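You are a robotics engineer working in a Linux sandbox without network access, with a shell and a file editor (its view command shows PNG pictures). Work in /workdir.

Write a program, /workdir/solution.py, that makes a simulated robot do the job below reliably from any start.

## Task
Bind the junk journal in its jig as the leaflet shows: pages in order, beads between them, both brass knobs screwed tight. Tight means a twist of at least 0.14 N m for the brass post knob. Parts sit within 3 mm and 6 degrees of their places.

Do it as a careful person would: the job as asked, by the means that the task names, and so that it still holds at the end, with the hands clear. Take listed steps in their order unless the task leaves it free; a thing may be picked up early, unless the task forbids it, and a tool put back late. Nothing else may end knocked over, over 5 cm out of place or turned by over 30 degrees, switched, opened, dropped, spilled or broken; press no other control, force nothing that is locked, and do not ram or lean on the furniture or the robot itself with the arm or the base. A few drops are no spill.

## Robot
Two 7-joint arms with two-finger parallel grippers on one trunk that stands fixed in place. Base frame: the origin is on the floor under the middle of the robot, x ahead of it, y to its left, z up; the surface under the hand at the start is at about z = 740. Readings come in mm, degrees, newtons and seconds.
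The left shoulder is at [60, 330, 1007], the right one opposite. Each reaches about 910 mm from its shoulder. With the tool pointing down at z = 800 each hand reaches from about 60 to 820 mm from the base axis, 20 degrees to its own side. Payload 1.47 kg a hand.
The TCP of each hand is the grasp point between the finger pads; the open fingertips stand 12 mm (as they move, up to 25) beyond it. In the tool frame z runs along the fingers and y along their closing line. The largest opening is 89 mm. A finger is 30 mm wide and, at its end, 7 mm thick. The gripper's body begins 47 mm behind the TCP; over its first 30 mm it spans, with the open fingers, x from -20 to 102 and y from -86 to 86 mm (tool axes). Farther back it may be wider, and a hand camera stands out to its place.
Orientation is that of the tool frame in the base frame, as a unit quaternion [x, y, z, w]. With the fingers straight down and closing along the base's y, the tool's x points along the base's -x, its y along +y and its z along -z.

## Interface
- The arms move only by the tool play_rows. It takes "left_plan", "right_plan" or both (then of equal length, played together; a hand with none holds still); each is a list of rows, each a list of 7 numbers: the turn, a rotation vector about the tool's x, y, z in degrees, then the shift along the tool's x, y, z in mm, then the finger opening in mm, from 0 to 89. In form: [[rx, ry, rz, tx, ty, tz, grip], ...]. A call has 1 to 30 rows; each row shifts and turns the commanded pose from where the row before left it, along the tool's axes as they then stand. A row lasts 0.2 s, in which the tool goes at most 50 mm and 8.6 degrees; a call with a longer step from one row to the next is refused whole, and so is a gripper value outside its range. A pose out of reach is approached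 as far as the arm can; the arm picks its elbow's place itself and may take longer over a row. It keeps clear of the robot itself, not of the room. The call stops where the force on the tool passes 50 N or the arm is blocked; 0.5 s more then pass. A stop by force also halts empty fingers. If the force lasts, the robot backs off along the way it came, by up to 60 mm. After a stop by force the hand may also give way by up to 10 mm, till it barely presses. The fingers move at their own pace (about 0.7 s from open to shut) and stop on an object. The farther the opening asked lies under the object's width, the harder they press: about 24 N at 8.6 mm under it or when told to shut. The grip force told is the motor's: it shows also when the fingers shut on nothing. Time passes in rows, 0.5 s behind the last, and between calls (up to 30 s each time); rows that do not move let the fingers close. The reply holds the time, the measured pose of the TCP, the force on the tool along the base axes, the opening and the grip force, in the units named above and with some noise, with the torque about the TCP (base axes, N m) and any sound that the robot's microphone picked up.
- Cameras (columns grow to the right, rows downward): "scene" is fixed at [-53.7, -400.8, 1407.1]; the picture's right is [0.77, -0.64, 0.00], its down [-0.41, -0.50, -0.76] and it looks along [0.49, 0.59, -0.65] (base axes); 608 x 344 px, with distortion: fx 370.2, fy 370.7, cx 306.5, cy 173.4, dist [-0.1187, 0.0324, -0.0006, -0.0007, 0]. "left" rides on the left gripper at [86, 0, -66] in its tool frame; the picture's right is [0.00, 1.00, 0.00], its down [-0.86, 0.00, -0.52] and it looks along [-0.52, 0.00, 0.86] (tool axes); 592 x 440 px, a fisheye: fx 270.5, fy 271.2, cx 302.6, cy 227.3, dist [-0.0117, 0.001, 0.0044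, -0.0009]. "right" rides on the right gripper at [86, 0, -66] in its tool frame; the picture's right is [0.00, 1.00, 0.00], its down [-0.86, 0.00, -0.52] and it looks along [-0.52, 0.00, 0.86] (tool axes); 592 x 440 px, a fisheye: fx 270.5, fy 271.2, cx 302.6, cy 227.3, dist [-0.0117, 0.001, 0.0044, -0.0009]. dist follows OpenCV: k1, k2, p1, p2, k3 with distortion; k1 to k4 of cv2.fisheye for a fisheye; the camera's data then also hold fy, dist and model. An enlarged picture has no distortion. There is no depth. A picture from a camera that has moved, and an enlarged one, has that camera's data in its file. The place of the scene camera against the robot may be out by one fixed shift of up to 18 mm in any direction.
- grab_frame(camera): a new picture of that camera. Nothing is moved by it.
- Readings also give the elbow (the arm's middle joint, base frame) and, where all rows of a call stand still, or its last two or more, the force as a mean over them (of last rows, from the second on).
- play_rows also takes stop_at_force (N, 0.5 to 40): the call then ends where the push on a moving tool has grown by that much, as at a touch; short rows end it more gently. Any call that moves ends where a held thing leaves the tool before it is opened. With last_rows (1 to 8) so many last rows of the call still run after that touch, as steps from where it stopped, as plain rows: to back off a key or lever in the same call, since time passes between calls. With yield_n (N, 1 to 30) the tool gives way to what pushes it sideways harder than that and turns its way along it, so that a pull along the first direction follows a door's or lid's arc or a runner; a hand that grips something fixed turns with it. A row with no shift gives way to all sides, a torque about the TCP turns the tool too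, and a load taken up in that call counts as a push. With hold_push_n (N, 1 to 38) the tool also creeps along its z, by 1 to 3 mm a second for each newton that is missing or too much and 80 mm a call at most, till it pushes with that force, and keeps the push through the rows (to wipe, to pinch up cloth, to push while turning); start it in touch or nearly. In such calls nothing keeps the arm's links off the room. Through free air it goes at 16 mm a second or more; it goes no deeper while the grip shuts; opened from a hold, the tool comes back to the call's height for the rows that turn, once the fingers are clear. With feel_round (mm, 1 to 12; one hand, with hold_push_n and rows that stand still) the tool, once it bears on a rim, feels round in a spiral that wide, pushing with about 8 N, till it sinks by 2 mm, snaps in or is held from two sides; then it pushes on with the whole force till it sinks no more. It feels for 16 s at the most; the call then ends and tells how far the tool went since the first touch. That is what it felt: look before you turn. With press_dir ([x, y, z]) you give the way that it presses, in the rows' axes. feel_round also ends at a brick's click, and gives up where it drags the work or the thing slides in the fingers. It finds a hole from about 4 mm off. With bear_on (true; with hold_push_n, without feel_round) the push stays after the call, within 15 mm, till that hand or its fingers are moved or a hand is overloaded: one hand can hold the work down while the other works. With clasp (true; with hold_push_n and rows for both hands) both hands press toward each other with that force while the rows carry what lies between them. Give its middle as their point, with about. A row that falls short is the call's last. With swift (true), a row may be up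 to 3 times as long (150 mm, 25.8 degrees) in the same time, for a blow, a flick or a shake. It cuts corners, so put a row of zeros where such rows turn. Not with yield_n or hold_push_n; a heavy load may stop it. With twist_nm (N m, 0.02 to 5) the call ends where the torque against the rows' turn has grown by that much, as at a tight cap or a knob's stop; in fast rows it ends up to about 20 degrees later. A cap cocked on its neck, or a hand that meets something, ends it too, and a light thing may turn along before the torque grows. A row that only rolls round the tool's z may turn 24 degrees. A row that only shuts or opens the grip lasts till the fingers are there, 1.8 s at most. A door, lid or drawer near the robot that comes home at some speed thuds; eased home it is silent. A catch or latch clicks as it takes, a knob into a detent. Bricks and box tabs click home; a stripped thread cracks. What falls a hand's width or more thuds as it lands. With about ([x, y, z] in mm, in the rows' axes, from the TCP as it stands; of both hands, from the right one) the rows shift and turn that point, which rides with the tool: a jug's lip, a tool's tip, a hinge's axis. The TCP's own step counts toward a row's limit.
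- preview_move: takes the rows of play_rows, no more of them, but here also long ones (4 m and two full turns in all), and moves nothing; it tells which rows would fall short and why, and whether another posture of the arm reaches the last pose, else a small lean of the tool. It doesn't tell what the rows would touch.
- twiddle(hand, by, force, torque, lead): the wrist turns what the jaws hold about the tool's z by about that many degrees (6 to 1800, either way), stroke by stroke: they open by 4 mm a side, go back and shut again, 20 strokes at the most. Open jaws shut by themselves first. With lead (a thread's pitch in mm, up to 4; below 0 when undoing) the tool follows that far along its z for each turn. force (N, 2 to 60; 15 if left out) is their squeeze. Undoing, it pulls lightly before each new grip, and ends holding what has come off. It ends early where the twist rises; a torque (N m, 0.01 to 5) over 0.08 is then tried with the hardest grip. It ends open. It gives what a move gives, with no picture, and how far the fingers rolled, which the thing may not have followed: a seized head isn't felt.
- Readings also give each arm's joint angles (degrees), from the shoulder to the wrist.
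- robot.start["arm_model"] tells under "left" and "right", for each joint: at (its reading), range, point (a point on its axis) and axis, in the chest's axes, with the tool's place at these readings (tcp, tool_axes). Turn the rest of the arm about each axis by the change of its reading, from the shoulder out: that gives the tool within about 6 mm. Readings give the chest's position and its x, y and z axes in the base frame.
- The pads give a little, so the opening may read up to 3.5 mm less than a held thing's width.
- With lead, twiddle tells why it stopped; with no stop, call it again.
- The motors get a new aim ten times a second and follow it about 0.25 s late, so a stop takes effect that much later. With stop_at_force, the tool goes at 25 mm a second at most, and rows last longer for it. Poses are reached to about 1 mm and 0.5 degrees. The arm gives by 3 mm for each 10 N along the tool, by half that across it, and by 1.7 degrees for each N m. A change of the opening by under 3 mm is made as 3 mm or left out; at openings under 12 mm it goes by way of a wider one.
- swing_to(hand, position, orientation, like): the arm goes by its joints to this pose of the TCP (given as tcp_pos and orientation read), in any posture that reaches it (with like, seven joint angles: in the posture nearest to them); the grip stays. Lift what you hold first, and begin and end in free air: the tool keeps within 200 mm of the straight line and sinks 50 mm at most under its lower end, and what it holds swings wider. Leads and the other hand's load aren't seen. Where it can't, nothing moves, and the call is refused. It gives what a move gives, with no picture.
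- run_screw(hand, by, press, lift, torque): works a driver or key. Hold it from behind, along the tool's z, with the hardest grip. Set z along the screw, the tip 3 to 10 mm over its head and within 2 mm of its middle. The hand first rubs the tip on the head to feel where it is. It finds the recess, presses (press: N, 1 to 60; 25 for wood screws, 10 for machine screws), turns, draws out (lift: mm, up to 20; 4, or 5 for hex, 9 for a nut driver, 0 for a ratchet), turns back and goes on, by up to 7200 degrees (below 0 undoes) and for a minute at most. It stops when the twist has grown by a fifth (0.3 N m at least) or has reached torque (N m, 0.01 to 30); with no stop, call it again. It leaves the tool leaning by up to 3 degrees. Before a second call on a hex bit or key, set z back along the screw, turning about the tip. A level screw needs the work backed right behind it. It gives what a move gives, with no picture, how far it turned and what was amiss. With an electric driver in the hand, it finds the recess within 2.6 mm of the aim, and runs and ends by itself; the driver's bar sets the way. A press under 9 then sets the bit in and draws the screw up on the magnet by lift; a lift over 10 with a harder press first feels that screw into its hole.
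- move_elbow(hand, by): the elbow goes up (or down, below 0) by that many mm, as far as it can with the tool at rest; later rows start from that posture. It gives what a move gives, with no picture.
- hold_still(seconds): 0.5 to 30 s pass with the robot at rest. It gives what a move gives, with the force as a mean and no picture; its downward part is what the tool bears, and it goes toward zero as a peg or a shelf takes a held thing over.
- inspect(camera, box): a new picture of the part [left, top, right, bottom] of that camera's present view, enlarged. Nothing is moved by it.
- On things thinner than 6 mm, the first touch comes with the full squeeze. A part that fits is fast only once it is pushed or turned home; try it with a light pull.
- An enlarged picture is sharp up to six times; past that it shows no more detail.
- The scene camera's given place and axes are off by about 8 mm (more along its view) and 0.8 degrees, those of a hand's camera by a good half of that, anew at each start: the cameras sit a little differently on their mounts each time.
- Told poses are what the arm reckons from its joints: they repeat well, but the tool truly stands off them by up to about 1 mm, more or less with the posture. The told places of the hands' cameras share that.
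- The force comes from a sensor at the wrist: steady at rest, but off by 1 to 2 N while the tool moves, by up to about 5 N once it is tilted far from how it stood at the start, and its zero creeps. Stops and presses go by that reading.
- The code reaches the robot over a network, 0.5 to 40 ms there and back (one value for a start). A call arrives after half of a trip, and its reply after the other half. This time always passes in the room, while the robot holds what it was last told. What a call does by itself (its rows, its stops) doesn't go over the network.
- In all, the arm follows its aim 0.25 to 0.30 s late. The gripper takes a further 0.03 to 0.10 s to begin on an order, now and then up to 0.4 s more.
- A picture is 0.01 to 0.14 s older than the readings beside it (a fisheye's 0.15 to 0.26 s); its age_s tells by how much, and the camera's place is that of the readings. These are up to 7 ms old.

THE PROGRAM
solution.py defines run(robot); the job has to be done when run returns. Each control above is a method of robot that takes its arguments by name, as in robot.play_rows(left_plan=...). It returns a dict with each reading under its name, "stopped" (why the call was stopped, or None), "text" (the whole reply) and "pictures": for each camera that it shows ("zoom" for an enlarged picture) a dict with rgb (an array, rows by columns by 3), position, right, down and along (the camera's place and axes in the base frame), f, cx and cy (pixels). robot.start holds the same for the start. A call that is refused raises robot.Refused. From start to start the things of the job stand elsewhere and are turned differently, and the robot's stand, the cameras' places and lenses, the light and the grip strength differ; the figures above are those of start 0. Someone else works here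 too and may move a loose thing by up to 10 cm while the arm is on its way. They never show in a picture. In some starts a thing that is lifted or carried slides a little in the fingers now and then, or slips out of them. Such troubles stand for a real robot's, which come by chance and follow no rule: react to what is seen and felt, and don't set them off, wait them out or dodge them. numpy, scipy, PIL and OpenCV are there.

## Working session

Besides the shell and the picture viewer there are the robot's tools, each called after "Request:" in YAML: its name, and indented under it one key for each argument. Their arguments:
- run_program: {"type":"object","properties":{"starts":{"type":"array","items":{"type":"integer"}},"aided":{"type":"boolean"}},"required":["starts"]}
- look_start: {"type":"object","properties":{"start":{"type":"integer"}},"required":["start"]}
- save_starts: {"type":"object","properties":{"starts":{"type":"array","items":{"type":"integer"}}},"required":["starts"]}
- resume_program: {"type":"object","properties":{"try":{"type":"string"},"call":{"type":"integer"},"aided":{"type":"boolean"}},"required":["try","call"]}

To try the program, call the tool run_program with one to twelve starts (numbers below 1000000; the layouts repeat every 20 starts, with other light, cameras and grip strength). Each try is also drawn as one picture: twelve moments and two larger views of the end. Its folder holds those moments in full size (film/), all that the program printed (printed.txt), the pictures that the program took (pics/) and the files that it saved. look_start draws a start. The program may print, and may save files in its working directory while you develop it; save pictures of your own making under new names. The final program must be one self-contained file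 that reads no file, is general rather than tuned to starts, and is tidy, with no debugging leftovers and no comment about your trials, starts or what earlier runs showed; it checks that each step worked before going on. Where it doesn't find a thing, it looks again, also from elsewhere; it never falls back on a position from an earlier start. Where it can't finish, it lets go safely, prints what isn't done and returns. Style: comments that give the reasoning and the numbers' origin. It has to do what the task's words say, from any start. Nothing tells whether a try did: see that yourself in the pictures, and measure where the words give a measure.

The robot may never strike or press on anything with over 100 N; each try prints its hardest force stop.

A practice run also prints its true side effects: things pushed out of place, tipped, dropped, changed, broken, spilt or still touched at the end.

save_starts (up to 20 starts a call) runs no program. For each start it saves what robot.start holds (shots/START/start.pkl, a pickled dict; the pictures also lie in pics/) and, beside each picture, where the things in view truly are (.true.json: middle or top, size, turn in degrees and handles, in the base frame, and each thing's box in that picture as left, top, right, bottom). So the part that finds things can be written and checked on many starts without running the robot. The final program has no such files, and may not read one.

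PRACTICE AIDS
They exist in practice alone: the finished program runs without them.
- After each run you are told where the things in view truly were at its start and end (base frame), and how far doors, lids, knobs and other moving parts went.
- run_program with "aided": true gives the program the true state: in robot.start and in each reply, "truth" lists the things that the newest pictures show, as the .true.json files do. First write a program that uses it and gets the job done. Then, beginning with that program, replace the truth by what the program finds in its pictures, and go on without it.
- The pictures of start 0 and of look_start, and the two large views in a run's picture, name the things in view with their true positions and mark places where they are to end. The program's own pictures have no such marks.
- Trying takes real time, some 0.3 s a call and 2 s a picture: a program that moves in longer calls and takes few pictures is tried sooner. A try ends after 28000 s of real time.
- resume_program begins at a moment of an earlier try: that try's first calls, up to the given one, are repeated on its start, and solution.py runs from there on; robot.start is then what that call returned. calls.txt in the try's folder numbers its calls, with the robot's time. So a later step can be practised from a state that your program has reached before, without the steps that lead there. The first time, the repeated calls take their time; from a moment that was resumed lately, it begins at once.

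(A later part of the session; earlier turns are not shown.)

```bash
cd /workdir/dev; sed -n 1,340p src/50_job.py
```

```text
# --------------------------------------------------------------------------------------
# The job. The left hand, whose side the jig and the pages are on, does the binding. The right
# hand only brings parts nearer that lie beyond the left one's reach.
# --------------------------------------------------------------------------------------

TRIES = 6
LOOK_HEIGHT = 250.0         # a page is then 110 pixels wide and a bead 20
LOOK_HALF = np.array([190.0, 250.0])        # what a picture from there shows well
# Fingers and load pass over the posts with the TCP at this height.
TRAVEL_Z = BACK_Z + POST_HEIGHT + POST_GAP + finger_reach(20.0) + 4.0
STROKE = 280.0              # degrees of the wrist's 350 that one stroke on a knob uses
SNUG_NM = 0.08              # a free knob takes under 0.04 N m
# The task asks for 0.14 N m, and the sensor is good to 0.02. The pads slip on a knob at about
# 0.01 N m for each newton of grip, so the second figure is for a weak grip.
TIGHT_NM = (0.2, 0.17)


class Binder:
    def __init__(self, robot):
        readings = dict(robot.start)
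        self.left, self.right = Hand(robot, readings, "left"), Hand(robot, readings, "right")
        self.jig = None                             # the pose of the back cover
        self.top_leaf, self.level = BACK, 0.0       # the uppermost leaf, its height over that
        self.last_seen = {}                         # where to look first for each kind of part
        self.home = {}                              # where the first of each kind was taken from
        self.blocked = []                           # grasps on which the fingers met something
        self.border = self.right.pose.p[1]          # the left hand stays left of this y

    # ---- the jig's geometry ----

    @property
    def bare(self):
        """How much of a post's length is sure to show above the beads."""
        return float(np.clip(POST_HEIGHT - self.level - BEAD.height - 3.0, 7.0, 25.0))

    def post_top(self, post):
        return self.jig([POST_X[post], 0.0, POST_HEIGHT])

    def on_post(self, place):
        x, y, _ = self.jig.inverse()(place)
        return math.hypot(abs(x) - POST_X[1], y) < 11.0

    def seat(self, part, post):
        """The pose that a part is to end in: a leaf lies on the beads, anything else on a leaf."""
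        if isinstance(part, Leaf):
            return self.jig @ Pose([0.0, 0.0, self.level + BEAD.height + part.height])
        return self.jig @ Pose([POST_X[post], 0.0, self.level + part.height])

    # ---- getting about ----

    @staticmethod
    def travel(hand, target):
        """Up, across above the posts, and down to the target."""
        way = [at_height(hand.aim, TRAVEL_Z)] if hand.pose.p[2] < TRAVEL_Z - 3.0 else []
        if target.p[2] < TRAVEL_Z - 3.0:
            way.append(at_height(target, TRAVEL_Z))
        hand.ease_arm()
        hand.go(*way, target)
        hand.ease_arm()

    def carry(self, hand, target):
        """Takes the load to the target at 100 mm a second. It stays low wherever the jig is not
        near, so that it has not far to fall if it slips."""
        part, held = hand.load.part, hand.load.held
        hand.ease_arm()
        line = hand.poses_to(target)
        middles = np.array([(pose @ held)(middle_of(part)) for pose in line])
        # Half the diagonals of the jig and of a cover, or the fingers' spread at a post's height.
        room = 110.0 + (95.0 if isinstance(part, Leaf) else 55.0)
        near = np.linalg.norm((middles - self.jig(middle_of(BACK)))[:, :2], axis=1) < room
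        near |= target.tilt > 20.0                  # the fingers' corners dip as the tool leans
        low = TRAY_Z + CARRY_GAP + part.height + target.p[2] - middles[-1, 2]
        heights = np.where(near[:-1] | near[1:], max(TRAVEL_Z, target.p[2]), low)
        way = [at_height(line[0], heights[0])]
        for i in np.flatnonzero(np.diff(heights)):
            way += [at_height(line[i + 1], z) for z in heights[i:i + 2]]
        hand.go(*way, at_height(target, heights[-1]), target, step=20.0)
        hand.ease_arm()

    def look_down_on(self, place, height, yaw=0.0):
        """Takes the left camera about `height` mm over the place, which it then sees clear of
        the fingers. The camera sits 86 mm beside the TCP and 66 mm above it."""
        z = max(place[2] + height - 66.0, TRAVEL_Z)
        yaw = self.left.easy_yaw(place, yaw)
        ahead = spin(yaw) @ [86.0 - 0.3 * height, 0.0, 0.0]
        x, y, _ = place + ahead
        target = self.left.within_reach(np.array([x, max(y, self.border), z]))
        self.travel(self.left, upright(target, self.left.easy_yaw(target, yaw)))

    def beyond(self, places, margin=0.0):
        """Which places the left hand cannot take anything from."""
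        far = np.linalg.norm((places - self.left.shoulder)[..., :2], axis=-1) > REACH - margin
        return far | (places[..., 1] < self.border + margin)

    def park(self, hand):
        """Out of the other hand's way, high up and near the robot. The right hand goes no
        farther aside than it must, as the room there is not known."""
        y = self.border - 180.0 if hand is self.right else hand.shoulder[1]
        place = np.array([hand.shoulder[0] + 250.0, y, hand.shoulder[2] + 90.0])
        yaw = hand.mid_yaw(place) + np.clip(hand.winding(hand.aim.p, hand.aim.yaw), -140.0, 140.0)
        self.travel(hand, upright(place, yaw))

    # ---- finding ----

    def survey(self):
        """Notes what the first pictures show, as hints for where to look."""
        view = self.left.first_view
        half = np.array([260.0, 600.0])
        found = find_leaves(view, (*LEAVES, BACK), view.tool.p, half, TRAY_Z + 4.0)
        for leaf, (score, pose) in found.items():
            if score > 0.5:
                self.last_seen[leaf] = pose(middle_of(leaf))
        view = self.right.first_view
        for puck, count in ((KNOB, 2), (BEAD, 10)):
            found = find_pucks(view, puck, view.tool.p, (240.0, 420.0), TRAY_Z + puck.height)
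            places = [place for score, place in found[:count] if score > 0.15]
            if places:
                self.last_seen[puck] = np.median(places, axis=0)
            if places and puck is BEAD:
                self.border = min(place[1] for place in places) - 20.0
        trace_log('survey', self.border, {k.name: v.astype(int).tolist() for k, v in self.last_seen.items()})

    def views(self, part):
        """Wide pictures, each with the spot that it is aimed at: first where the part was last
        seen, then outward over all the table that the hand can get above."""
        first = np.append(self.last_seen.get(part, self.left.first_view.tool.p)[:2], TRAY_Z)
        grid = [np.array([x, self.border + y, TRAY_Z])
                for x in (310.0, 490.0) for y in (0.0, 240.0, 480.0, 720.0)]
        for spot in [first, *sorted(grid, key=lambda spot: np.linalg.norm(spot - first))]:
            self.look_down_on(spot, LOOK_HEIGHT)
            yield self.left.wide(), spot

    def guesses(self, view, spot, part):
        """Where the view suggests that a loose part lies, the most urgent place first."""
        if isinstance(part, Leaf):
            score, pose = find_leaves(view, [part], spot, LOOK_HALF, TRAY_Z + part.height)[part]
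            trace_log('  guess', part.name, score, pose.p, pose.yaw)
            return [pose] if score > 0.6 else []
        # One that fell on the stack has to come off before the next leaf goes on.
        top, eye, found = BACK_Z + self.level + part.height, view.camera.p, []
        low, high = self.top_leaf.corners
        for z in (top, TRAY_Z + part.height):
            for score, place in find_pucks(view, part, spot, LOOK_HALF, z):
                sighted = eye + (place - eye) * (top - eye[2]) / (z - eye[2])
                x, y, _ = self.jig.inverse()(sighted)
                on_stack = low[0] < x < high[0] and low[1] < y < high[1]
                if on_stack == (z == top) and not self.on_post(sighted):
                    found.append(((score < 0.2, not on_stack, np.linalg.norm(place - spot)), place))
        trace_log('  guess', part.name, [(*k[:2], *p.astype(int).tolist()) for k, p in sorted(found, key=lambda f: f[0])[:4]])
        return [Pose(place) for _, place in sorted(found, key=lambda f: f[0])[:4]]

    def find(self, part):
        """The pose of a loose part, borne out by a close-up, with a wide view of its place."""
        for view, spot in self.views(part):
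            for guess in self.guesses(view, spot, part):
                close = self.left.close_up(guess(extent(part)), 14.0)
                span, tilt = (14.0, 3.0) if isinstance(part, Leaf) else (10.0, 0.0)
                pose = measure(close, part, guess, span, tilt)
                if pose:
                    self.last_seen[part] = pose(middle_of(part))
                    return pose, view
        if self.jig:
            return self.find_leaning(part) if isinstance(part, Leaf) else self.find_askew(part)
        raise Miss(f"the {part.name} is not to be seen")

    def find_leaning(self, leaf):
        """As `find`, for a leaf that has fallen and now leans on the jig or on the posts."""
        for view, spot in self.views(leaf):
            near = Pose([*spot[:2], BACK_Z + 30.0], self.jig.R) @ Pose(-middle_of(leaf))
            score, guess = match_leaning(view, leaf, near)
            trace_log('  leaning', score, guess.p, guess.tilt)
            if score > 0.7:
                hold = self.choose_grasp(self.left, view, leaf, guess)
                self.travel(self.left, backed(guess @ hold, 110.0))
                close = self.left.close_up(guess(extent(leaf)), 14.0)
                pose = measure(close, leaf, guess, 16.0, 5.0)
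                if pose:
                    return pose, view
        raise Miss(f"no loose {leaf.name} is to be seen")

    def find_askew(self, puck):
        """As `find`, for a bead or knob that has fallen and now leans or stands on its rim."""
        z = TRAY_Z + 6.0
        for view, spot in self.views(puck):
            found = (find_lumps(view, spot, LOOK_HALF, z) if puck is BEAD
                     else find_pucks(view, puck, spot, LOOK_HALF, z))
            for _, place in found[:4]:
                slanted = []
                for yaw in (0.0, 90.0):
                    self.look_down_on(place + spin(yaw) @ [0.0, 100.0, 0.0], 180.0, yaw)
                    slanted.append(self.left.close_up([place], 30.0))
                pose = measure_askew(slanted, puck, place)
                if pose and not self.on_post(pose.p):
                    return pose, view
        raise Miss(f"no loose {puck.name} is to be seen")

    def find_jig(self):
        """Finds the jig by the leaf that lies uppermost in it."""
        leaf, z = self.top_leaf, BACK_Z + self.level
        for view, spot in self.views(BACK):
            score, guess = find_leaves(view, [leaf], spot, LOOK_HALF, z)[leaf]
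            if score < 0.6:
                continue
            self.look_down_on(guess([0.0, -30.0, 0.0]), 190.0, BEAD_YAW)
            tops = at_height(guess, BACK_Z)([[x, 0.0, POST_HEIGHT] for x in POST_X])
            close = self.left.close_up([*guess(extent(leaf)), *tops], 12.0)
            pose = measure_jig(close, guess) if leaf is BACK else measure(close, leaf, guess, 9.0)
            if pose:
                self.jig = at_height(pose, BACK_Z)
                self.last_seen[BACK] = self.jig(middle_of(BACK))
                return
        raise Miss("the jig is not to be seen")

    def calibrate(self):
        """Finds how the left camera truly sits on its hand. Its given place is some 4 mm off,
        and the holes are only 0.7 mm wider in radius than the posts. Views of one page from all
        round give the camera's pose but for its height, which a touch on the button gives."""
        hand = self.left
        page = min(LEAVES[:-1], key=lambda leaf: abs(
            hand.stretch(self.last_seen.get(leaf, hand.shoulder)) - 450.0))
        pose, _ = self.find(page)
        sightings = []
        for yaw, height, aside in ((90, 180, 0), (90, 180, 110), (90, 260, 0), (90, 180, -110),
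                                   (150, 180, 0), (210, 200, 60), (270, 180, -100),
                                   (270, 180, 100)):
            self.look_down_on(pose(middle_of(page)) + spin(yaw) @ [0, aside, 0], height, yaw)
            view = hand.close_up(pose(extent(page)), 14.0)
            seen = measure(view, page, pose, 14.0, 2.0)
            if seen:
                pose = Pose(seen.p, spin(seen.yaw))
                sightings.append((view.tool, view.camera.inverse() @ seen))
        if len(sightings) < 6:
            raise Miss(f"the {page.name} did not show from all sides")
        mount, misfit = solve_mount(hand.mount, sightings, pose.p[2])
        trace_log('calib', page.name, misfit)
        if np.sort(misfit)[-2] > 0.6:
            raise Miss(f"the views of the {page.name} do not agree")
        pose = sightings[-1][0] @ mount @ sightings[-1][1]
        hand.order = 14.0                           # both fingertips then meet the button
        lift = page.button_height + finger_reach(hand.order)
        button = upright([*pose([0.0, BUTTON_Y, 0.0])[:2], TRAY_Z + page.height + lift], LEAF_YAW)
        self.travel(hand, raised(button, 8.0))
        touched = hand.feel(raised(button, -8.0), 1.0, 2.0)
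        page_z = hand.pose.p[2] - lift
        hand.go(raised(button, 20.0))
        mount, _ = solve_mount(mount, sightings, page_z)
        trace_log('mount', page_z, touched, mount.p, hand.mount.step_to(mount))
        # Had the page gone, the touch would have come a button's height and more too low.
        if not touched or abs(page_z - TRAY_Z - page.height) > 5.0:
            raise Miss(f"the {page.name}'s button was not felt where it was seen")
        hand.mount = mount

    # ---- picking up and setting down ----

    def choose_grasp(self, hand, view, part, pose):
        """The grasp that the wrist allows, with the gripper off the posts and, round a bead or
        knob, with free ground for the fingers. It is given in the part's frame."""
        taken, points = off_ground(view, part, pose)
        half = part.radius + FINGER_PLAY / 2

        def crowding(tool):
            """The taken share of the ground under the fingertips, and less so of that round it."""
            x, y, _ = np.moveaxis(abs(tool.inverse()(points)), -1, 0)
            under = (x < FINGER_WIDTH / 2) & (y > half + 1.5) & (y < half + 7.0)
            around = (x < FINGER_WIDTH / 2 + 2.0) & (y > half) & (y < half + 14.0)
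            return 3.0 * taken[under].mean() + taken[around].mean()

        def fouling(tool):
            """A price for each post that reaches into the gripper's body or into a finger."""
            x, y, z = tool.inverse()([self.post_top(0), self.post_top(1)]).T
            back = finger_reach(2 * half) - z
            body = (x > -35.0) & (x < 125.0) & (abs(y) < 100.0) & (back > 64.0)
            fingers = ((abs(x) < FINGER_WIDTH / 2 + 6.0) & (back > 0.0) & (abs(y) > half - 8.0)
                       & (abs(y) < half + np.interp(back, *FINGER_PROFILE) + 6.0))
            return 2.0 * body.sum() + 4.0 * fingers.sum()

        def cost(tool, unhandy):
            strain = abs(wrap(hand.easy_yaw(tool.p, tool.yaw) - tool.yaw))
            tried = sum(np.linalg.norm(off.p[:2]) < 2.5 and abs(off.R[1, 1]) > 0.95
                        for off in (tool.inverse() @ other for other in self.blocked))
            crowded = 0.0 if isinstance(part, Leaf) else crowding(tool)
            return strain + fouling(tool) + crowded + 0.5 * tried + unhandy

        choice = min(grasps(part, pose), key=lambda choice: cost(*choice))
        trace_log('  grasp', choice[0].yaw, cost(*choice))
        return pose.inverse() @ choice[0]

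    def pick(self, hand, part, pose, hold):
        """Takes the part, after a last look from just above it: it may have been moved."""
        is_leaf, askew = isinstance(part, Leaf), is_askew(part, pose)
        over = 22.0 + (part.button_height if is_leaf else part.height)
        # The right camera is not calibrated, so that hand goes by what the left one measured
        # from afar. It gets more room for that.
        rough = hand is self.right
        hand.order = 2 * part.radius + FINGER_PLAY + (5.0 if rough else 0.0)
        self.travel(hand, backed(pose @ hold, over + 55.0))
        if hand.feel(backed(pose @ hold, over), 5.0, 6.0):
            raise Miss(f"the hand met something on its way to the {part.name}")
        if is_leaf or not askew:
            close = hand.close_up(pose(extent(part)), 20.0 if rough else 14.0)
            seen = measure(close, part, pose, 16.0 if rough else 10.0, 3.0 if is_leaf else 0.0)
            if not seen:
                raise Miss(f"the {part.name} is no longer where it was")
            pose = pose if rough else seen
        target = pose @ hold
        hand.go(backed(target, over - 5.0))
        blocked = hand.feel(backed(target, 5.0), 3.0, 4.0)
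        # The fingertips feel on down to a leaf, so that they hold its button deeply, and to the
        # ground where the height is rough. What lies askew would slide away from a touch.
        deeper = -0.5 if askew else 8.0 if rough else 3.0 if is_leaf else 0.0
        touched = blocked or hand.feel(backed(target, -deeper), 1.0, 2.0)
        if blocked or touched and target.inverse()(hand.pose.p)[2] < -3.5:
            self.blocked.append(target)
            raise Miss(f"the fingers met something beside the {part.name}")
        if is_leaf and not touched:
            hand.go(backed(target, 1.0))            # it gave way: its button overhangs an edge
        hand.grip(2 * part.radius - SQUEEZE)
        trace_log('grip', part.name, pose.p, hand.pose.p - target.p, hand.opening, hand.readings[hand.side + '_grasp_force'])
        if not hand.holds(part):
            raise Miss(f"the {part.name} is not in the fingers")
        hand.load = Load(part, hand.pose.inverse() @ pose, pose)
        if askew and is_leaf:
            hand.load.origin = self.home.get(part, pose)
            high = at_height(hand.aim, SWING_Z)
            hand.go(high, upright(high.p, high.yaw), step=20.0)

    def set_down(self, hand, pose):
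        """Lowers the load at the pose till it rests, and lets go."""
        part, target = hand.load.part, pose @ hand.load.held.inverse()
        self.carry(hand, raised(target, 14.0))
        if not hand.feel(raised(target, -14.0), 1.0, 3.0):
            raise Miss(f"the {part.name} found nothing to rest on")
        hand.release(part)
        self.last_seen[part] = pose(middle_of(part))
        hand.go(at_height(hand.aim, TRAVEL_Z))

    def free_spot(self, view, part, pose):
        """The nearest pose for the part on clear ground, well within the left hand's reach."""
        middle = pose(middle_of(part))
        taken, points = clutter(view, middle, (240.0, 240.0), TRAY_Z)
```

```bash
cd /workdir/dev; sed -n 340,662p src/50_job.py; cat debug_tail.py; cat x_a.py; cat t_knob.py
```

```text
        taken, points = clutter(view, middle, (240.0, 240.0), TRAY_Z)
        own = abs(pose.inverse()(points) - middle_of(part))[..., :2]
        size = np.ptp(extent(part), axis=0)[:2]
        taken &= ~(own < size / 2 + 10.0).all(-1)
        room = size + (24.0 if isinstance(part, Leaf) else 50.0)
        count = cv2.boxFilter(taken.astype(np.float32), -1, tuple(int(n) for n in room / 2),
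                              normalize=False)
        handles = points + grasp(part, 0.0).p - middle_of(part)
        cost = (10.0 * count + np.linalg.norm(points - middle, axis=-1)
                + 1e6 * self.beyond(handles, 25.0))
        spot = points.reshape(-1, 3)[cost.argmin()]
        trace_log('  spot', spot, count.ravel()[cost.argmin()])
        return Pose(spot + [0.0, 0.0, part.height] - middle_of(part))

    @staticmethod
    def toppling(hand, place):
        """The pose at which to let go of a bead or knob so that it falls flat. It would stay on
        its rim from 57 degrees on, so the tool then leans, camera up, by half a right angle."""
        puck, held = hand.load.part, hand.load.held
        lean = turn([0.0, 45.0 if held.tilt > 45.0 else 0.0, 0.0])
        axes = upright(place, hand.mid_yaw(place)).R @ lean @ held.R
        return Pose(place + axes[:, 2] * puck.height / 2, axes)

    def lay_out(self, part):
        """The pose of a loose part and the left hand's grasp for it. One that lies too far or
        awkwardly is first laid down in a better place."""
        for _ in range(3):
            pose, view = self.find(part)
            far = self.beyond((pose @ grasp(part, 0.0)).p)
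            hand = self.right if far else self.left
            hold = self.choose_grasp(hand, view, part, pose)
            awkward = is_askew(part, pose) or np.linalg.norm(hold.p - grasp(part, 0.0).p) > 5.0
            if not far and not awkward:
                self.home.setdefault(part, pose)
                return pose, hold
            place = awkward and self.home.get(part) or self.free_spot(view, part, pose)
            if far:
                self.park(self.left)
            self.pick(hand, part, pose, hold)
            tips_over = awkward and isinstance(part, Puck)
            self.set_down(hand, self.toppling(hand, place.p) if tips_over else place)
            if far:
                self.park(self.right)
        raise Miss(f"the {part.name} does not come to lie handily")

    def fetch(self, part):
        """Gets a loose part square into the left hand."""
        self.pick(self.left, part, *self.lay_out(part))

    # ---- threading ----

    def sight_posts(self):
        """Measures both posts from where the hand will be with a leaf, which will hide them.
        What is left of the camera's and the arm's errors then drops out."""
        for lost in (False, True):
            if lost:
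                self.find_jig()
            over = self.jig @ Pose([0.0, 0.0, POST_HEIGHT + POST_GAP + FRONT.height])
            self.travel(self.left, over @ grasp(FRONT, LEAF_YAW))
            view = self.left.close_up([self.post_top(0), self.post_top(1)], 14.0)
            jig = measure_posts(view, self.jig, self.bare, 4.0)
            if jig:
                self.jig = jig
                return
        raise Miss("the posts do not show")

    def line_up(self, post):
        """Brings the load over its post and measures how it sits in the fingers by now. Returns
        the tool's pose as a function of the gap between the load and the post's top."""
        hand, load = self.left, self.left.load
        part, is_leaf = load.part, isinstance(load.part, Leaf)
        axes, aside, tops = self.jig.R, np.zeros(3), [self.post_top(0), self.post_top(1)]
        if not is_leaf:
            tops = [tops[post]]
            yaw = hand.easy_yaw(tops[0], BEAD_YAW) if part is BEAD else self.wound_yaw(post)
            # Held 18 mm past the post, it leaves the post in the camera's sight.
            axes, aside = spin(yaw - load.held.inverse().yaw), spin(yaw) @ [18.0, 0.0, 0.0]

        def tool(gap, shift=np.zeros(3)):
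            place = np.mean(tops, axis=0) + shift + [0.0, 0.0, gap + part.height]
            return Pose(place, axes) @ load.held.inverse()

        self.carry(hand, tool(POST_GAP, aside))
        guess = hand.pose @ load.held
        feet = np.array(tops) - [0.0, 0.0, self.bare]
        view = hand.close_up([*guess(extent(part)), *tops, *feet], 5.0)
        seen = measure(view, part, guess, 4.0, 2.0)
        if not seen:
            raise Miss(f"the {part.name} no longer sits square in the fingers")
        load.held = hand.pose.inverse() @ seen
        if not is_leaf:
            top = measure_post(view, tops[0], min(self.bare, 15.0))
            if top is None:
                raise Miss("the post is not where it was")
            self.jig, tops = Pose(self.jig.p + top - tops[0], self.jig.R), [top]
        return tool

    def slide_down(self, tool, rest):
        """Lowers the load along the post till it rests, at the gap `rest`. Where it catches on
        the way, a small circle in the air just above lines it up, or nudges the loose jig."""
        hand, name = self.left, self.left.load.part.name
        hand.go(tool(POST_GAP - 3.0))
        hand.go(tool(5.0))
        free = hand.push
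        # Slowly over the post's end and the ledge 11 mm under it, where its thread stops.
        stages = [(-14.0, 1.0), (rest + 4.0, 4.0)] if rest < -24.0 else [(rest + 2.2, 1.0)]
        for gap, step in stages:
            for radius in (0.8, 0.8, 1.3, 1.8, None):
                caught = hand.feel(tool(gap), step, 2.0 + step / 2) or hand.push > free + 1.5
                trace_log('lower', gap, caught, tool(0.0).step_to(hand.pose)[:3], hand.readings['left_force'])
                if not caught:
                    break
                if radius is None:
                    raise Miss(f"the {name} caught on the post")
                hand.stir(at_height(tool(0.0), hand.pose.p[2] - 1.5), radius)
        touched = hand.feel(tool(rest - 4.0), 1.0, 3.0)
        trace_log('seated', touched, tool(rest).step_to(hand.pose)[:3], hand.readings['left_force'])
        if not touched or abs(hand.pose.p[2] - tool(rest).p[2]) > 2.5:
            raise Miss(f"the {name} did not come to rest where it should")

    def thread(self, post):
        """Puts the left hand's load on its post or posts, and keeps hold of it."""
        part = self.left.load.part
        under = self.seat(part, post).p[2] - part.height - BACK_Z - POST_HEIGHT
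        for last in (False, False, True):
            try:
                return self.slide_down(self.line_up(post), -KNOB_SINK if part is KNOB else under)
            except Miss as miss:
                trace_log('AGAIN', miss)
                if last or not self.left.holds(part):
                    raise

    def sight_seated(self, part, post):
        """The part's pose if it is seen on its post; a knob may still be up on its thread."""
        seat = self.seat(part, post)
        slack = POST_HEIGHT - self.level - KNOB_SINK if part is KNOB else 0.0
        guess, yaw = raised(seat, slack / 2), self.left.pose.yaw
        # A leaf that has fallen on the posts may stand up by 60 mm over them.
        height = SWING_Z + 76.0 - seat.p[2] if isinstance(part, Leaf) else 170.0
        for more in (0.0, 90.0, -90.0):
            self.look_down_on(seat(middle_of(part)), height, yaw + more)
            view = self.left.close_up(guess(extent(part)), 10.0)
            seen = measure(view, part, guess, 4.0, 2.0 if isinstance(part, Leaf) else 0.0)
            if seen and (abs(seen.p - guess.p) < [2.5, 2.5, 2.5 + slack / 2]).all():
                return seen
        return None

    def add(self, part, post, again):
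        """One bead or leaf, from the tray onto the stack."""
        # What slips out on its way down the posts may well have fallen into its place.
        if again and self.sight_seated(part, post):
            return
        if again and isinstance(part, Leaf):
            self.lay_out(part)                      # it may lie over the posts
        if again or isinstance(part, Leaf):
            self.sight_posts()
        self.fetch(part)
        self.thread(post)
        self.left.release(part)
        if not self.sight_seated(part, post):
            raise Miss(f"the {part.name} is not seen in its place")

    # ---- the knobs ----

    def wound_yaw(self, post):
        """The yaw at which a stroke begins."""
        return self.left.mid_yaw(self.post_top(post)) + STROKE / 2

    def sight_knob(self, post):
        """Measures the knob on its post. Returns how far it still is from the cover."""
        seat = self.seat(KNOB, post)
        guess = raised(seat, 2.5)
        seen = measure(self.left.close_up(guess(extent(KNOB)), 10.0), KNOB, guess, 5.0)
        if not seen:
            raise Miss("the knob does not show between the fingers")
        self.jig = Pose(self.jig.p + (seen.p - seat.p) * [1, 1, 0], self.jig.R)
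        return seen.p[2] - seat.p[2]

    def close_on_knob(self, post, yaw):
        """Shuts on the knob with the fingertips 3 mm over the cover. It is measured from the
        grip's own pose, as a grip off its middle drags the loose jig round. Returns how far
        the knob still is from the cover."""
        hand = self.left

        def around(lift=0.0):
            tips = self.jig([POST_X[post], 0.0, self.level + 3.0 + lift])
            return upright(tips + [0.0, 0.0, finger_reach(2 * KNOB.radius)], yaw)

        hand.order = 2 * KNOB.radius + FINGER_PLAY
        if np.linalg.norm(hand.pose.p - around().p) > 6.0:
            self.travel(hand, around(26.0))
            self.sight_knob(post)
            hand.go(around(20.0))
            if hand.feel(around(), 2.0, 3.0):
                raise Miss("the fingers met something beside the knob")
        else:
            hand.go(around())
            hand.ease_arm()
        gap = self.sight_knob(post)
        hand.go(around())
        hand.grip(2 * KNOB.radius - SQUEEZE)
        if not hand.holds(KNOB):
            raise Miss("the knob is not in the fingers")
        return gap

    def fit_knob(self, post, again):
        """Puts a knob on its post and runs it down till it is snug: about six turns."""
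        hand = self.left
        if not (again and self.sight_seated(KNOB, post)):
            if again:
                self.find_jig()
            self.fetch(KNOB)
            self.thread(post)
            hand.load = None                        # once it has been turned, it cannot be lifted
            hand.screw(STROKE, np.zeros(3), SNUG_NM)
            hand.release(KNOB)
        home = self.post_top(post)
        for _ in range(14):
            gap = self.close_on_knob(post, self.wound_yaw(post))
            # A stroke drags the loose jig by about a millimetre; the next one takes it back.
            snug = hand.screw(STROKE, np.clip(home - self.post_top(post), -2.0, 2.0), SNUG_NM)
            trace_log('stroke', gap, snug, wrap(hand.pose.yaw - self.wound_yaw(post)), hand.readings['left_force'], hand.readings['left_wrist_torque'], hand.readings['left_joint angles'][6])
            hand.release(KNOB)
            if snug and gap < 1.6:                  # a stroke's 0.6 mm, and 1 mm of doubt
                return
        raise Miss("the knob does not run down its thread")

    def twist(self, post):
        """Turns a snug knob till it resists with the full twist. It is done briskly, since the
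        jig creeps round on the table for as long as the twist lasts."""
        hand = self.left
        for wanted in TIGHT_NM:
            zero = hand.twist
            self.close_on_knob(post, hand.mid_yaw(self.post_top(post)))
            # The stop counts from the twist that shutting on the knob's facets has left.
            trace_log('before', hand.pose.yaw, hand.twist)
            hand.play([[0.0, 0.0, 3.0, 0.0, 0.0, 0.0]] * 20,
                      twist_nm=wanted + max(zero - hand.twist, 0.0))
            resisted = "torque" in (hand.readings["stopped"] or "")
            trace_log('twist', wanted, zero, resisted, hand.pose.yaw, hand.twist, hand.readings['left_grasp_force'])
            hand.release(KNOB)
            if resisted:
                return
        raise Miss("the knob did not come up to its twist")

    def tighten(self, again):
        if again:
            self.find_jig()
        # Tightening the second knob may ease the first, so each is tried once more.
        for post in (0, 1, 0, 1):
            self.twist(post)

    # ---- the whole ----

    def recover(self):
        """After a miss: what is still held goes back where it lay, and the hands go clear."""
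        for hand in (self.right, self.left):
            if hand.load and hand.holds(hand.load.part):
                self.set_down(hand, hand.load.origin)
            elif hand.load:
                self.last_seen[hand.load.part] = (hand.pose @ hand.load.held)(
                    middle_of(hand.load.part))
                hand.load = None
            elif hand.order < hand.opening - 2.0 or hand.opening < 20.0:
                hand.grip(min(hand.opening + FINGER_PLAY + 2.0, 89.0))
            if hand is self.right:
                self.park(hand)
            else:
                self.travel(hand, at_height(hand.aim, max(hand.aim.p[2], SWING_Z + 5.0)))

    def attempt(self, what, step):
        """Runs step(again) till it goes through."""
        for count in range(TRIES):
            try:
                if count:
                    self.recover()
                step(count > 0)
                trace_log('DONE', what, self.left.readings['t'], self.left.joints, self)
                return
            except Miss as miss:
                print(f"{what}: {miss}")
                trace_log('MISS', what, miss)
        raise GiveUp(what)

    def bind(self):
        self.survey()
        self.attempt("parking the right hand", lambda again: self.park(self.right))
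        self.attempt("calibrating the camera", lambda again: self.calibrate())
        self.attempt("finding the jig", lambda again: self.find_jig())
        for leaf in LEAVES:
            for post in (0, 1):
                self.attempt(f"bead {post + 1} under the {leaf.name}",
                             partial(self.add, BEAD, post))
            self.attempt(f"the {leaf.name}", partial(self.add, leaf, None))
            self.top_leaf, self.level = leaf, self.level + BEAD.height + leaf.height
        # Both knobs are snug before either is tightened, so that neither drags the cover round.
        for post in (0, 1):
            self.attempt(f"knob {post + 1}", partial(self.fit_knob, post))
        self.attempt("tightening the knobs", self.tighten)

    def withdraw(self):
        """Leaves the hands empty and clear. A load that cannot be put back has been stopped
        by something, so it is let go of there."""
        for _ in range(3):
            try:
                self.recover()
                return self.park(self.left)
            except Miss as miss:
                print(f"withdrawing: {miss}")
            for hand in (self.left, self.right):
                if hand.load:
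                    with suppress(Miss):
                        hand.release(hand.load.part)


def run(robot):
    binder = Binder(robot)
    try:
        binder.bind()
        print("The journal is bound and both knobs are tight.")
    except GiveUp as step:
        print(f"Not done: {step}, and all that comes after it.")
    binder.withdraw()


# ===== development only =====
import pickle as _pk, time as _time, glob as _glob
_n = [0]
_PARTS = {p.name: p for p in (*LEAVES, BACK, BEAD, KNOB)}
def trace_log(*a):
    def f(x):
        if isinstance(x, np.ndarray): return np.array2string(x, precision=2, suppress_small=True, max_line_width=300)
        if isinstance(x, float): return '%.2f' % x
        if isinstance(x, Binder):
            _pk.dump(dict(mount=(x.left.mount.p, x.left.mount.R), jig=x.jig and (x.jig.p, x.jig.R), level=x.level, top=x.top_leaf.name, border=x.border, home={k.name: (v.p, v.R) for k, v in x.home.items()},
                          seen={k.name: v for k, v in x.last_seen.items()}), open('s%03d.pkl' % _n[0], 'wb'))
            return ''
        return str(x)
    with open('log.txt', 'a') as o: print('#%d' % _n[0], *map(f, a), file=o)
_call = Hand.call
def _logged(self, control, **arguments):
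    _n[0] += 1
    reply = _call(self, control, **arguments)
    with open('poses.txt', 'a') as o:
        print(_n[0], control, self.side, reply.get('t'), np.round(self.pose.p, 1), round(self.pose.yaw, 1), self.opening, self.joints, self.readings[self.side + '_force'], self.readings[self.side + '_wrist_torque'], file=o)
    if reply.get('pictures'):
        pic = list(reply['pictures'].values())[0]
        _pk.dump(dict(rgb=cv2.imencode('.png', pic['rgb'])[1], lens={k: v for k, v in pic.items() if k != 'rgb'}, tool=(self.pose.p, self.pose.R), opening=self.opening, mount=(self.mount.p, self.mount.R)), open('v%03d.pkl' % _n[0], 'wb'))
    if reply.get('stopped') and 'as much as was asked' not in reply['stopped'] and 'torque grew' not in reply['stopped']: trace_log('STOP', reply['stopped'])
    for line in reply['text'].split('\n'):
        if any(w in line for w in ('sound', 'hear', 'thud', 'click', 'crack')): trace_log('SOUND', line)
        elif ('out of reach' in line or 'short' in line) and control == 'play_rows': trace_log('SHORT', line)
    return reply
Hand.call = _logged
def resumed(robot, run, start, call):
    """A Binder on a resumed try, whose robot.start has no pictures."""
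    s0 = _pk.load(open('/workdir/shots/%d/start.pkl' % (start % 20), 'rb'))
    class P:
        def __getattr__(self, n): return getattr(robot, n)
    p = P(); p.start = s0
    b = Binder(p)
    b.left.readings.update({k: v for k, v in robot.start.items() if k != 'pictures'})
    for h in (b.left, b.right):
        h.aim = h.pose; h.order = h.opening
    d = _pk.load(open('/workdir/runs/%03d_start%d/s%03d.pkl' % (run, start, call), 'rb'))
    b.left.mount = Pose(*d['mount']); b.jig = d['jig'] and Pose(*d['jig']); b.level = d['level']; b.top_leaf = _PARTS[d['top']]; b.border = d['border']
    b.last_seen = {_PARTS[k]: v for k, v in d['seen'].items()}
    b.blocked = []
    b.home = {_PARTS[k]: Pose(*v) for k, v in d.get('home', {}).items()}
    return b

def _rel(b):
    T = b.left.call('grab_frame', camera='scene')['truth']; T = T if isinstance(T, list) else T['things']
    k = [t['yaw'] for t in T if 'knob' in t['name'] and t['centre'][0] > 530]
    c = [t['yaw'] for t in T if 'cream' in t['name'] or 'front' in t['name']]
    return '%s%s' % (k, c)
def run(robot):
    b = resumed(robot, 53, 24, 776); h = b.left
    out = open('exp.txt', 'w')
    def say(*a, **k): print(*a, file=out, flush=True, **k)
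    mid = h.mid_yaw(b.post_top(1))
    say('start', _rel(b))
    for speed in (3.0, 8.0, 16.0, 24.0):
        for want in (0.15, 0.17, 0.19, 0.22, 0.25):
            b.close_on_knob(1, mid + 50); y0, t0 = h.pose.yaw, h.twist
            ramp = [s for s in (3.0, 8.0, 16.0) if s < speed]
            h.play([[0, 0, s, 0, 0, 0] for s in ramp + [speed] * int(90 / speed + 0.5) + ramp[::-1]], twist_nm=want)
            stopped = h.readings['stopped']
            say('speed', speed, want, 't0', t0, 'turned %d' % wrap(y0 - h.pose.yaw), h.twist, stopped and stopped[:90], end=' ')
            h.release(KNOB); say(_rel(b))
            if not stopped: break
    b.withdraw()
from vz import *
import re
cases=[]
for d in sorted(glob.glob('/workdir/runs/053_*')+glob.glob('/workdir/runs/04[67]_*')):
    L=open(d+'/log.txt').read().split('\n')
    for i,l in enumerate(L):
        m=re.match(r'#(\d+)\s+guess knob \[(.*)\]',l)
        if not m or not m[2]: continue
        gs=[np.array([float(x) for x in g.split(',')[2:]]) for g in re.findall(r'\(([^)]*)\)',m[2])]
        for j,g in enumerate(gs):
            n=re.match(r'#(\d+)\s+measure knob \[([^\]]*)\] \[([^\]]*)\]',L[i+1+j])
            if not n: break
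            cases.append((d,int(n[1]),g+[.5,.5*np.sign(g[1]),0],np.array(n[2].split(),float),np.array(n[3].split(),float)))
if __name__=='__main__':
    print(len(cases), np.sort([c[3][2] for c in cases]).round(1))
    ims=[]
    for d,k,g,step,sh in sorted(cases,key=lambda c:-abs(c[3][2]))[:10]:
        v=loadview(d,k); pose=Pose(g+step[:3]); print(d[-11:],k,step[:3],sh,v.rgb.shape,round(v.scale(pose.p),1), np.linalg.norm(v.camera.p-pose.p).round())
        c=v.project(pose.p[None])[0].astype(int); r=int(v.scale(pose.p)*20)
        im=(draw(v,[(knob_outline,pose)],1)).astype(np.float32)
        im=np.pad(im,((r,r),(r,r),(0,0)))[c[1]:c[1]+2*r,c[0]:c[0]+2*r]
        ims.append(cv2.resize(im,(300,300),interpolation=cv2.INTER_CUBIC).clip(0,255))
    wr('a',sheet(ims,5))
```

```bash
cd /workdir/dev; cat src/10_vision.py; cat vz.py
```

```text
# --------------------------------------------------------------------------------------
# Geometry
# --------------------------------------------------------------------------------------

def spin(degrees):
    """The matrix of a turn about z."""
    return turn([0.0, 0.0, degrees])


def turn(vector):
    """The matrix of a rotation vector in degrees."""
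    return Rotation.from_rotvec(np.radians(vector)).as_matrix()


def wrap(degrees):
    return (degrees + 180.0) % 360.0 - 180.0


def unit(v):
    return v / (np.linalg.norm(v, axis=-1, keepdims=True) + 1e-12)


class Pose:
    """A place `p` and axes `R` (columns). Called with local points, it gives outer ones."""

    def __init__(self, p, R=None):
        self.p = np.array(p, float)
        self.R = np.eye(3) if R is None else np.array(R, float)

    def __call__(self, points):
        return np.asarray(points, float) @ self.R.T + self.p

    def __matmul__(self, other):
        return Pose(self(other.p), self.R @ other.R)

    def inverse(self):
        return Pose(-self.R.T @ self.p, self.R.T)

    def moved(self, step):
        """Shifted by step[:3] and turned about its own origin by step[3:] (outer axes)."""
        return Pose(self.p + step[:3], turn(step[3:6]) @ self.R)

    def step_to(self, other):
        return np.r_[other.p - self.p,
                     Rotation.from_matrix(other.R @ self.R.T).as_rotvec(degrees=True)]

    @property
    def yaw(self):
        return math.degrees(math.atan2(-self.R[0, 1], self.R[1, 1]))

    @property
    def tilt(self):
        return math.degrees(math.acos(min(1.0, abs(self.R[2, 2]))))


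# --------------------------------------------------------------------------------------
# Pictures
# --------------------------------------------------------------------------------------

class View:
    """A hand camera's picture (fisheye or enlarged) with the hand's state at that moment."""

    def __init__(self, picture, tool, opening, mount):
        self.rgb = picture["rgb"].astype(np.float32)
        self.lens = {k: v for k, v in picture.items() if k != "rgb"}
        self.tool, self.opening = tool, opening
        self.camera = tool @ mount
        self.smooth = cv2.GaussianBlur(self.rgb, (0, 0), 0.9)

    def project(self, points):
        lens = self.lens
        x, y, z = np.moveaxis(self.camera.inverse()(points), -1, 0)
        if lens.get("model") == "fisheye":
            r = np.hypot(x, y) + 1e-9
            a = np.arctan2(r, z)
            scale = a * np.polyval([*lens["dist"][::-1], 1.0], a * a) / r
        else:
            scale = 1.0 / np.maximum(z, 1e-3)
        return np.stack([lens["cx"] + lens["f"] * x * scale,
                         lens["cy"] + lens.get("fy", lens["f"]) * y * scale], -1)

    def scale(self, point):
        """Pixels per mm at a point."""
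        across = self.project(np.array([point, point + self.camera.R[:, 0]]))
        return float(np.linalg.norm(across[1] - across[0]))

    def shows(self, points, margin=3.0):
        """Which points lie in the picture and are not behind the hand's own fingers or body."""
        uv = self.project(points)
        rows, cols = self.rgb.shape[:2]
        seen = (uv > margin).all(-1) & (uv < [cols - 1 - margin, rows - 1 - margin]).all(-1)
        if self.lens.get("model") == "fisheye":
            centre = [self.lens["cx"], self.lens["cy"]]
            seen &= np.linalg.norm(uv - centre, axis=-1) < FISHEYE_CIRCLE - margin
        to_tool = self.tool.inverse()
        eye = to_tool(self.camera.p)
        sight = to_tool(points) - eye
        half, tip = self.opening / 2, finger_reach(self.opening)
        for x in (16.0, 5.0, -5.0, -16.0):
            part = (x - eye[0]) / np.minimum(sight[..., 0], -1e-6)
            y = np.abs(eye[1] + part * sight[..., 1])
            back = tip - (eye[2] + part * sight[..., 2])
            thick = np.interp(back, *FINGER_PROFILE)
            finger = (back > -1.0) & (y > half - 1.0) & (y < half + thick)
            seen &= ~((part < 1.0) & (finger | (back > 45.0) & (y < 75.0)))
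        return seen

    @staticmethod
    def sample(image, uv):
        uv = uv.astype(np.float32)
        return cv2.remap(image, uv[..., 0], uv[..., 1], cv2.INTER_LINEAR,
                         borderMode=cv2.BORDER_REPLICATE)

    def colour(self, points):
        """The median colour at those of the points that show, or None."""
        points = points[self.shows(points)]
        if len(points) < 3:
            return None
        return np.median(self.sample(self.smooth, self.project(points)[None])[0], axis=0)


# --------------------------------------------------------------------------------------
# Edge models. An outline is a function of the eye's place in the thing's own frame. It
# returns groups of edge points, each with the edge's direction there.
# --------------------------------------------------------------------------------------

def ring(centre, radius, count):
    a = (np.arange(count) + 0.5) * 2 * np.pi / count
    out = np.stack([np.cos(a), np.sin(a), 0 * a], 1)
    return np.array(centre, float) + radius * out, np.cross([0, 0, 1.0], out)


def stretch(a, b, count):
    a, b = np.array(a, float), np.array(b, float)
    return np.linspace(a, b, count), np.tile(unit(b - a), (count, 1))


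def brink(edge, eye, hollow=False):
    """The part of a face's counterclockwise rim whose wall the eye cannot see. Only there is
    the rim a single clean edge; elsewhere the wall's foot runs close beside it."""
    points, along = edge
    outward = np.cross(along, [0, 0, 1.0]) * (-1 if hollow else 1)
    hidden = (outward * unit(eye - points)).sum(1) < 0.03
    return points[hidden], along[hidden]


def join(edges):
    return tuple(np.concatenate(part) for part in zip(*edges))


def sides(low, high, z, inset, count):
    """The four sides of a rectangle, counterclockwise, without their ends."""
    (x0, y0), (x1, y1) = low, high
    return [stretch([x0 + inset, y0, z], [x1 - inset, y0, z], count),
            stretch([x1, y0 + inset, z], [x1, y1 - inset, z], count),
            stretch([x1 - inset, y1, z], [x0 + inset, y1, z], count),
            stretch([x0, y1 - inset, z], [x0, y0 + inset, z], count)]


def flanks(foot, radius, low, high, eye, count):
    """The two lines along which the eye's sight grazes an upright cylinder."""
    toward = (eye - foot)[:2]
    aside = math.acos(min(1.0, radius / np.linalg.norm(toward)))
    edges = []
    for a in math.atan2(toward[1], toward[0]) + np.array([-aside, aside]):
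        at = foot + radius * np.array([math.cos(a), math.sin(a), 0.0])
        edges.append(stretch(at + [0, 0, low], at + [0, 0, high], count))
    return join(edges)


def post_outline(eye, bare, top=(0.0, 0.0, 0.0)):
    """A post, from its top: the flanks over `bare` mm, and the flat dome, which is a ball
    once heights are stretched."""
    top = np.array(top, float)
    centre, stretched = top - [0, 0, POST_DOME], np.array([1.0, 1.0, POST_RADIUS / POST_DOME])
    sight = unit((eye - centre) * stretched)
    side = unit(np.cross(sight, [0, 0, 1.0]))
    up = np.cross(side, sight)
    a = np.linspace(0.05, np.pi - 0.05, 24)[:, None]
    dome = (centre + POST_RADIUS * (np.cos(a) * side + np.sin(a) * up) / stretched,
            unit((np.cos(a) * up - np.sin(a) * side) / stretched))
    return [flanks(top, POST_RADIUS, -bare, -POST_DOME, eye, 16), dome]


def posts_outline(eye, bare):
    """Both posts, in the jig's frame."""
    return [group for x in POST_X for group in post_outline(eye, bare, (x, 0.0, POST_HEIGHT))]


def button_dots(leaf):
    return [ring([x, BUTTON_Y + y, leaf.button_height - DOT_DEPTH], DOT_RADIUS, 8)
            for x in (-DOT_OFFSET, DOT_OFFSET) for y in (-DOT_OFFSET, DOT_OFFSET)]


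def jig_outline(eye):
    """The empty jig: the back cover's rim between the corner blocks, its button, the posts."""
    rim = sides(*BACK.corners, -BACK_BEVEL, JIG_BLOCK, 24)
    return [join([brink(side, eye) for side in rim]), join(button_dots(BACK)),
            *posts_outline(eye, POST_HEIGHT - 20.0)]


def leaf_outline(leaf, eye):
    """A page or cover: its rim, its white scrap, its two holes and its button's dots."""
    rim = [brink(side, eye) for side in sides(*leaf.corners, 0.0, 8.0, 22)]
    scrap = Pose([0.0, SCRAP_Y, 0.0], spin(leaf.scrap_turn))
    points, along = join(sides(-SCRAP_HALF, SCRAP_HALF, 0.0, 2.0, 18))
    holes = [brink(ring([x, 0, 0], HOLE_RADIUS, 32), eye, hollow=True) for x in POST_X]
    return [join(rim), (scrap(points), along @ scrap.R.T), join(holes), join(button_dots(leaf))]


def facing(edge, eye, least):
    """The part of a counterclockwise ring that turns toward the eye by more than `least`."""
    points, along = edge
    near = (np.cross(along, [0, 0, 1.0])[:, :2] * unit((eye - points)[:, :2])).sum(1) > least
    return points[near], along[near]


def bead_outline(eye):
    """A bead, from the middle of its top: the bore's rim, the two rims of the upper bevel and
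    the wall's foot. On the far side the bevel's rims run together, so they are left out."""
    return [ring([0, 0, 0], BEAD_BORE, 40),
            facing(ring([0, 0, -BEAD_BEVEL], BEAD_WALL, 64), eye, -0.5),
            facing(ring([0, 0, 0], BEAD_WALL - BEAD_BEVEL, 40), eye, -0.5),
            facing(ring([0, 0, BEAD_BEVEL - BEAD.height], BEAD_WALL, 48), eye, 0.2)]


def knob_outline(eye):
    """A knob, from the middle of its top: the two rims of its bevel."""
    return [ring([0, 0, 0], KNOB_WALL - KNOB_BEVEL, 64),
            facing(ring([0, 0, -KNOB_BEVEL], KNOB_WALL, 64), eye, -0.3)]


def askew_outline(puck, eye):
    """A bead or knob from any side, about its middle: its flanks, the rims of its two faces and
    its bore, which a knob has only below."""
    half, bevel = math.copysign(puck.height / 2, eye[2]), math.copysign(BEAD_BEVEL, eye[2])
    edges = [flanks(np.zeros(3), puck.radius, bevel - half, half - bevel, eye, 8),
             ring([0, 0, half - bevel / 2], puck.radius - BEAD_BEVEL / 2, 40),
             facing(ring([0, 0, bevel - half], puck.radius, 40), eye, 0.1)]
    if abs(unit(eye)[2]) > 0.25 and (puck is BEAD or eye[2] < 0.0):
        edges.append(ring([0, 0, half], BEAD_BORE, 24))
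    return edges


# --------------------------------------------------------------------------------------
# Fitting edge models to pictures
# --------------------------------------------------------------------------------------

def visible_edges(view, outline, pose):
    """The outline's points that show: (local points, pixels, pixel normals, group numbers)."""
    groups = outline(pose.inverse()(view.camera.p))
    points, along = join(groups)
    group = np.concatenate([np.full(len(g[0]), i) for i, g in enumerate(groups)])
    keep = view.shows(pose(points))
    points, along, group = points[keep], along[keep], group[keep]
    uv = view.project(pose(points))
    tangent = unit(view.project(pose(points + 0.1 * along)) - uv)
    return points, uv, tangent[:, ::-1] * [1, -1], group


def nearest_steps(view, uv, normal, reach):
    """Across each expected edge, the strongest colour step within `reach` pixels, nearer
    ones preferred: (its offset in pixels, its steepness in grey levels a pixel)."""
    s = np.arange(-math.ceil(2 * reach) - 2, math.ceil(2 * reach) + 3) * 0.5
    line = uv[:, None] + s[:, None] * normal[:, None]
    tangent = (normal[:, ::-1] * [1, -1])[:, None]
    profile = sum(view.sample(view.smooth, line + k * tangent) for k in (-1, 0, 1)) / 3
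    steep = np.linalg.norm(profile[:, 2:] - profile[:, :-2], axis=2)
    left, mid, right = steep[:, :-2], steep[:, 1:-1], steep[:, 2:]
    s = s[2:-2]
    merit = np.where((mid >= left) & (mid > right), mid, 0.0) * np.exp(-(s / reach) ** 2)
    at = np.arange(len(uv)), merit.argmax(1)
    bend = np.minimum(left[at] - 2 * mid[at] + right[at], -1e-6)
    offset = s[at[1]] + 0.5 * np.clip(0.5 * (left[at] - right[at]) / bend, -1, 1)
    return offset, np.where(merit[at] > 0, mid[at], 0.0)


def trace(view, outline, pose, reach_mm):
    """Finds the outline's edges near where the pose puts them. Returns a function that gives
    their weighted misfit in mm for another pose."""
    points, uv, normal, _ = visible_edges(view, outline, pose)
    if not len(points):
        return lambda other: np.zeros(0)
    scale = view.scale(pose(points.mean(0)))
    offset, steep = nearest_steps(view, uv, normal, max(1.5, reach_mm * scale))
    found = uv + offset[:, None] * normal
    weight = steep ** 2 / (steep ** 2 + FAINT_EDGE ** 2) / scale
    return lambda other: weight * ((view.project(other(points)) - found) * normal).sum(1)


def support(view, outline, pose):
    """For each group of the outline, the share of its points in view that lie on an edge."""
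    points, uv, normal, group = visible_edges(view, outline, pose)
    count = len(outline(pose.inverse()(view.camera.p)))
    if not len(points):
        return np.zeros(count)
    near = max(1.0, 0.25 * view.scale(pose(points.mean(0))))
    offset, steep = nearest_steps(view, uv, normal, 2.5 * near)
    good = (np.abs(offset) < near) & (steep > FAINT_EDGE)
    return np.bincount(group, good, count) / np.maximum(np.bincount(group, None, count), 6)


def solve(misfit, spread, reach_mm):
    """The step of least robust misfit. `spread` is how far each unknown may be expected to
    stray (0 holds it); misfit(step) returns the edges' misfit and the unknowns' strayings."""
    spread = np.array(spread, float)
    free = spread > 0
    soft = max(0.12, 0.25 * reach_mm)

    def residuals(x):
        step = np.zeros(len(spread))
        step[free] = x
        edges, stray = misfit(step)
        robust = np.sign(edges) * np.sqrt(np.log1p((edges / soft) ** 2))
        return np.concatenate([robust, stray[free] / spread[free]])

    step = np.zeros(len(spread))
    step[free] = least_squares(residuals, step[free], max_nfev=15).x
    return step


def fit(views, outline, start, spread, reaches=(1.5, 0.8, 0.4)):
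    """Draws a pose onto the edges in the views, with an ever shorter reach (mm)."""
    total = np.zeros(6)
    for reach in reaches:
        traces = [trace(view, outline, start.moved(total), reach) for view in views]

        def misfit(step):
            pose = start.moved(total + step)
            return np.concatenate([t(pose) for t in traces]), total + step

        total = total + solve(misfit, spread, reach)
    return start.moved(total)


def search(view, outline, poses, span, pitch):
    """Of the given poses, each also shifted level on a grid of +-span mm, the one whose outline
    lies best on edges of the right direction. This gives `fit` a start that it can trust."""
    grid = np.arange(-span, span + 1e-6, pitch)
    shifts = np.stack(np.meshgrid(grid, grid, [0.0]), -1).reshape(-1, 3)
    blur = max(1.0, 0.5 * pitch * view.scale(poses[0].p))
    image = cv2.GaussianBlur(view.rgb, (0, 0), blur)
    slopes = [cv2.Sobel(image, cv2.CV_32F, *d, scale=blur / 8) for d in ((1, 0), (0, 1))]
    best, best_merit = poses[0], -np.inf
    for pose in poses:
        points, _, normal, _ = visible_edges(view, outline, pose)
        if len(points) < 12:
            continue
        uv = view.project(pose(points) + shifts[:, None])
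        du, dv = (view.sample(slope, uv) for slope in slopes)
        nu, nv = normal.astype(np.float32).T[..., None]
        across = np.linalg.norm(du * nu + dv * nv, axis=2)
        lengthwise = np.linalg.norm(du * nv - dv * nu, axis=2)
        merit = ((across - lengthwise) / (across + lengthwise + 3 * FAINT_EDGE)).mean(1)
        if merit.max() > best_merit:
            best_merit, best = merit.max(), Pose(pose.p + shifts[merit.argmax()], pose.R)
    return best


import pickle, cv2, numpy as np, glob, sys
np.set_printoptions(suppress=True,linewidth=200,precision=2)
import types
S=types.ModuleType('S'); sys.modules['S']=S
exec(compile(''.join(open(f).read() for f in sorted(glob.glob('/workdir/dev/src/*.py'))),'S','exec'),S.__dict__)
from S import *
A0=np.array([[0,1,0],[-.8562,0,-.5166],[-.5166,0,.8562]]).T
M0=Pose([86,0,-66.4],Rotation.from_matrix(A0).as_matrix())
def wr(name,im): cv2.imwrite('/workdir/view/'+name+'.png',np.ascontiguousarray(im[...,::-1]).astype(np.uint8) if im.ndim==3 else im)
def oldview(path,mount,opening=89):
    r=pickle.load(open(path,'rb')); return View(list(r['pictures'].values())[0],Pose(*r['pose']),opening,mount)
def draw(view,items,k=1,crop=None):
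    im=cv2.resize(view.rgb,None,fx=k,fy=k,interpolation=cv2.INTER_CUBIC).clip(0,255).astype(np.uint8)
    for outline,pose in items:
        P,uv,n,g=visible_edges(view,outline,pose)
        for p,gi in zip(uv,g):
            q=np.round((p+.5)*k-.5).astype(int); im[max(q[1],0):q[1]+1+(k>1),max(q[0],0):q[0]+1+(k>1)]=[(255,0,0),(255,0,255),(0,255,0),(0,255,255)][gi%4]
    return im
S.trace_log=lambda *a: None
def rundir(run,start=None):
    return glob.glob('/workdir/runs/%03d_start%s'%(int(run),'*' if start is None else start))[0]
def loadview(d,k):
    d=pickle.load(open('%s/v%03d.pkl'%(d,k),'rb')); pic=dict(d['lens'])
    pic['rgb']=d['rgb'] if d['rgb'].ndim==3 else cv2.imdecode(d['rgb'],1)
    return View(pic,Pose(*d['tool']),d['opening'],Pose(*d['mount']))
def runviews(d):
    return {k:loadview(d,k) for k in sorted(int(v.split('/v')[-1][:-4]) for v in glob.glob(d+'/v[0-9]*.pkl'))}
def sheet(ims,cols):
    h=max(i.shape[0] for i in ims); w=max(i.shape[1] for i in ims)
    ims=[np.pad(i.astype(np.uint8),((0,h-i.shape[0]),(0,w-i.shape[1]),(0,0))) for i in ims]
    while len(ims)%cols: ims.append(ims[0]*0)
    return np.vstack([np.hstack(ims[i:i+cols]) for i in range(0,len(ims),cols)])
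```

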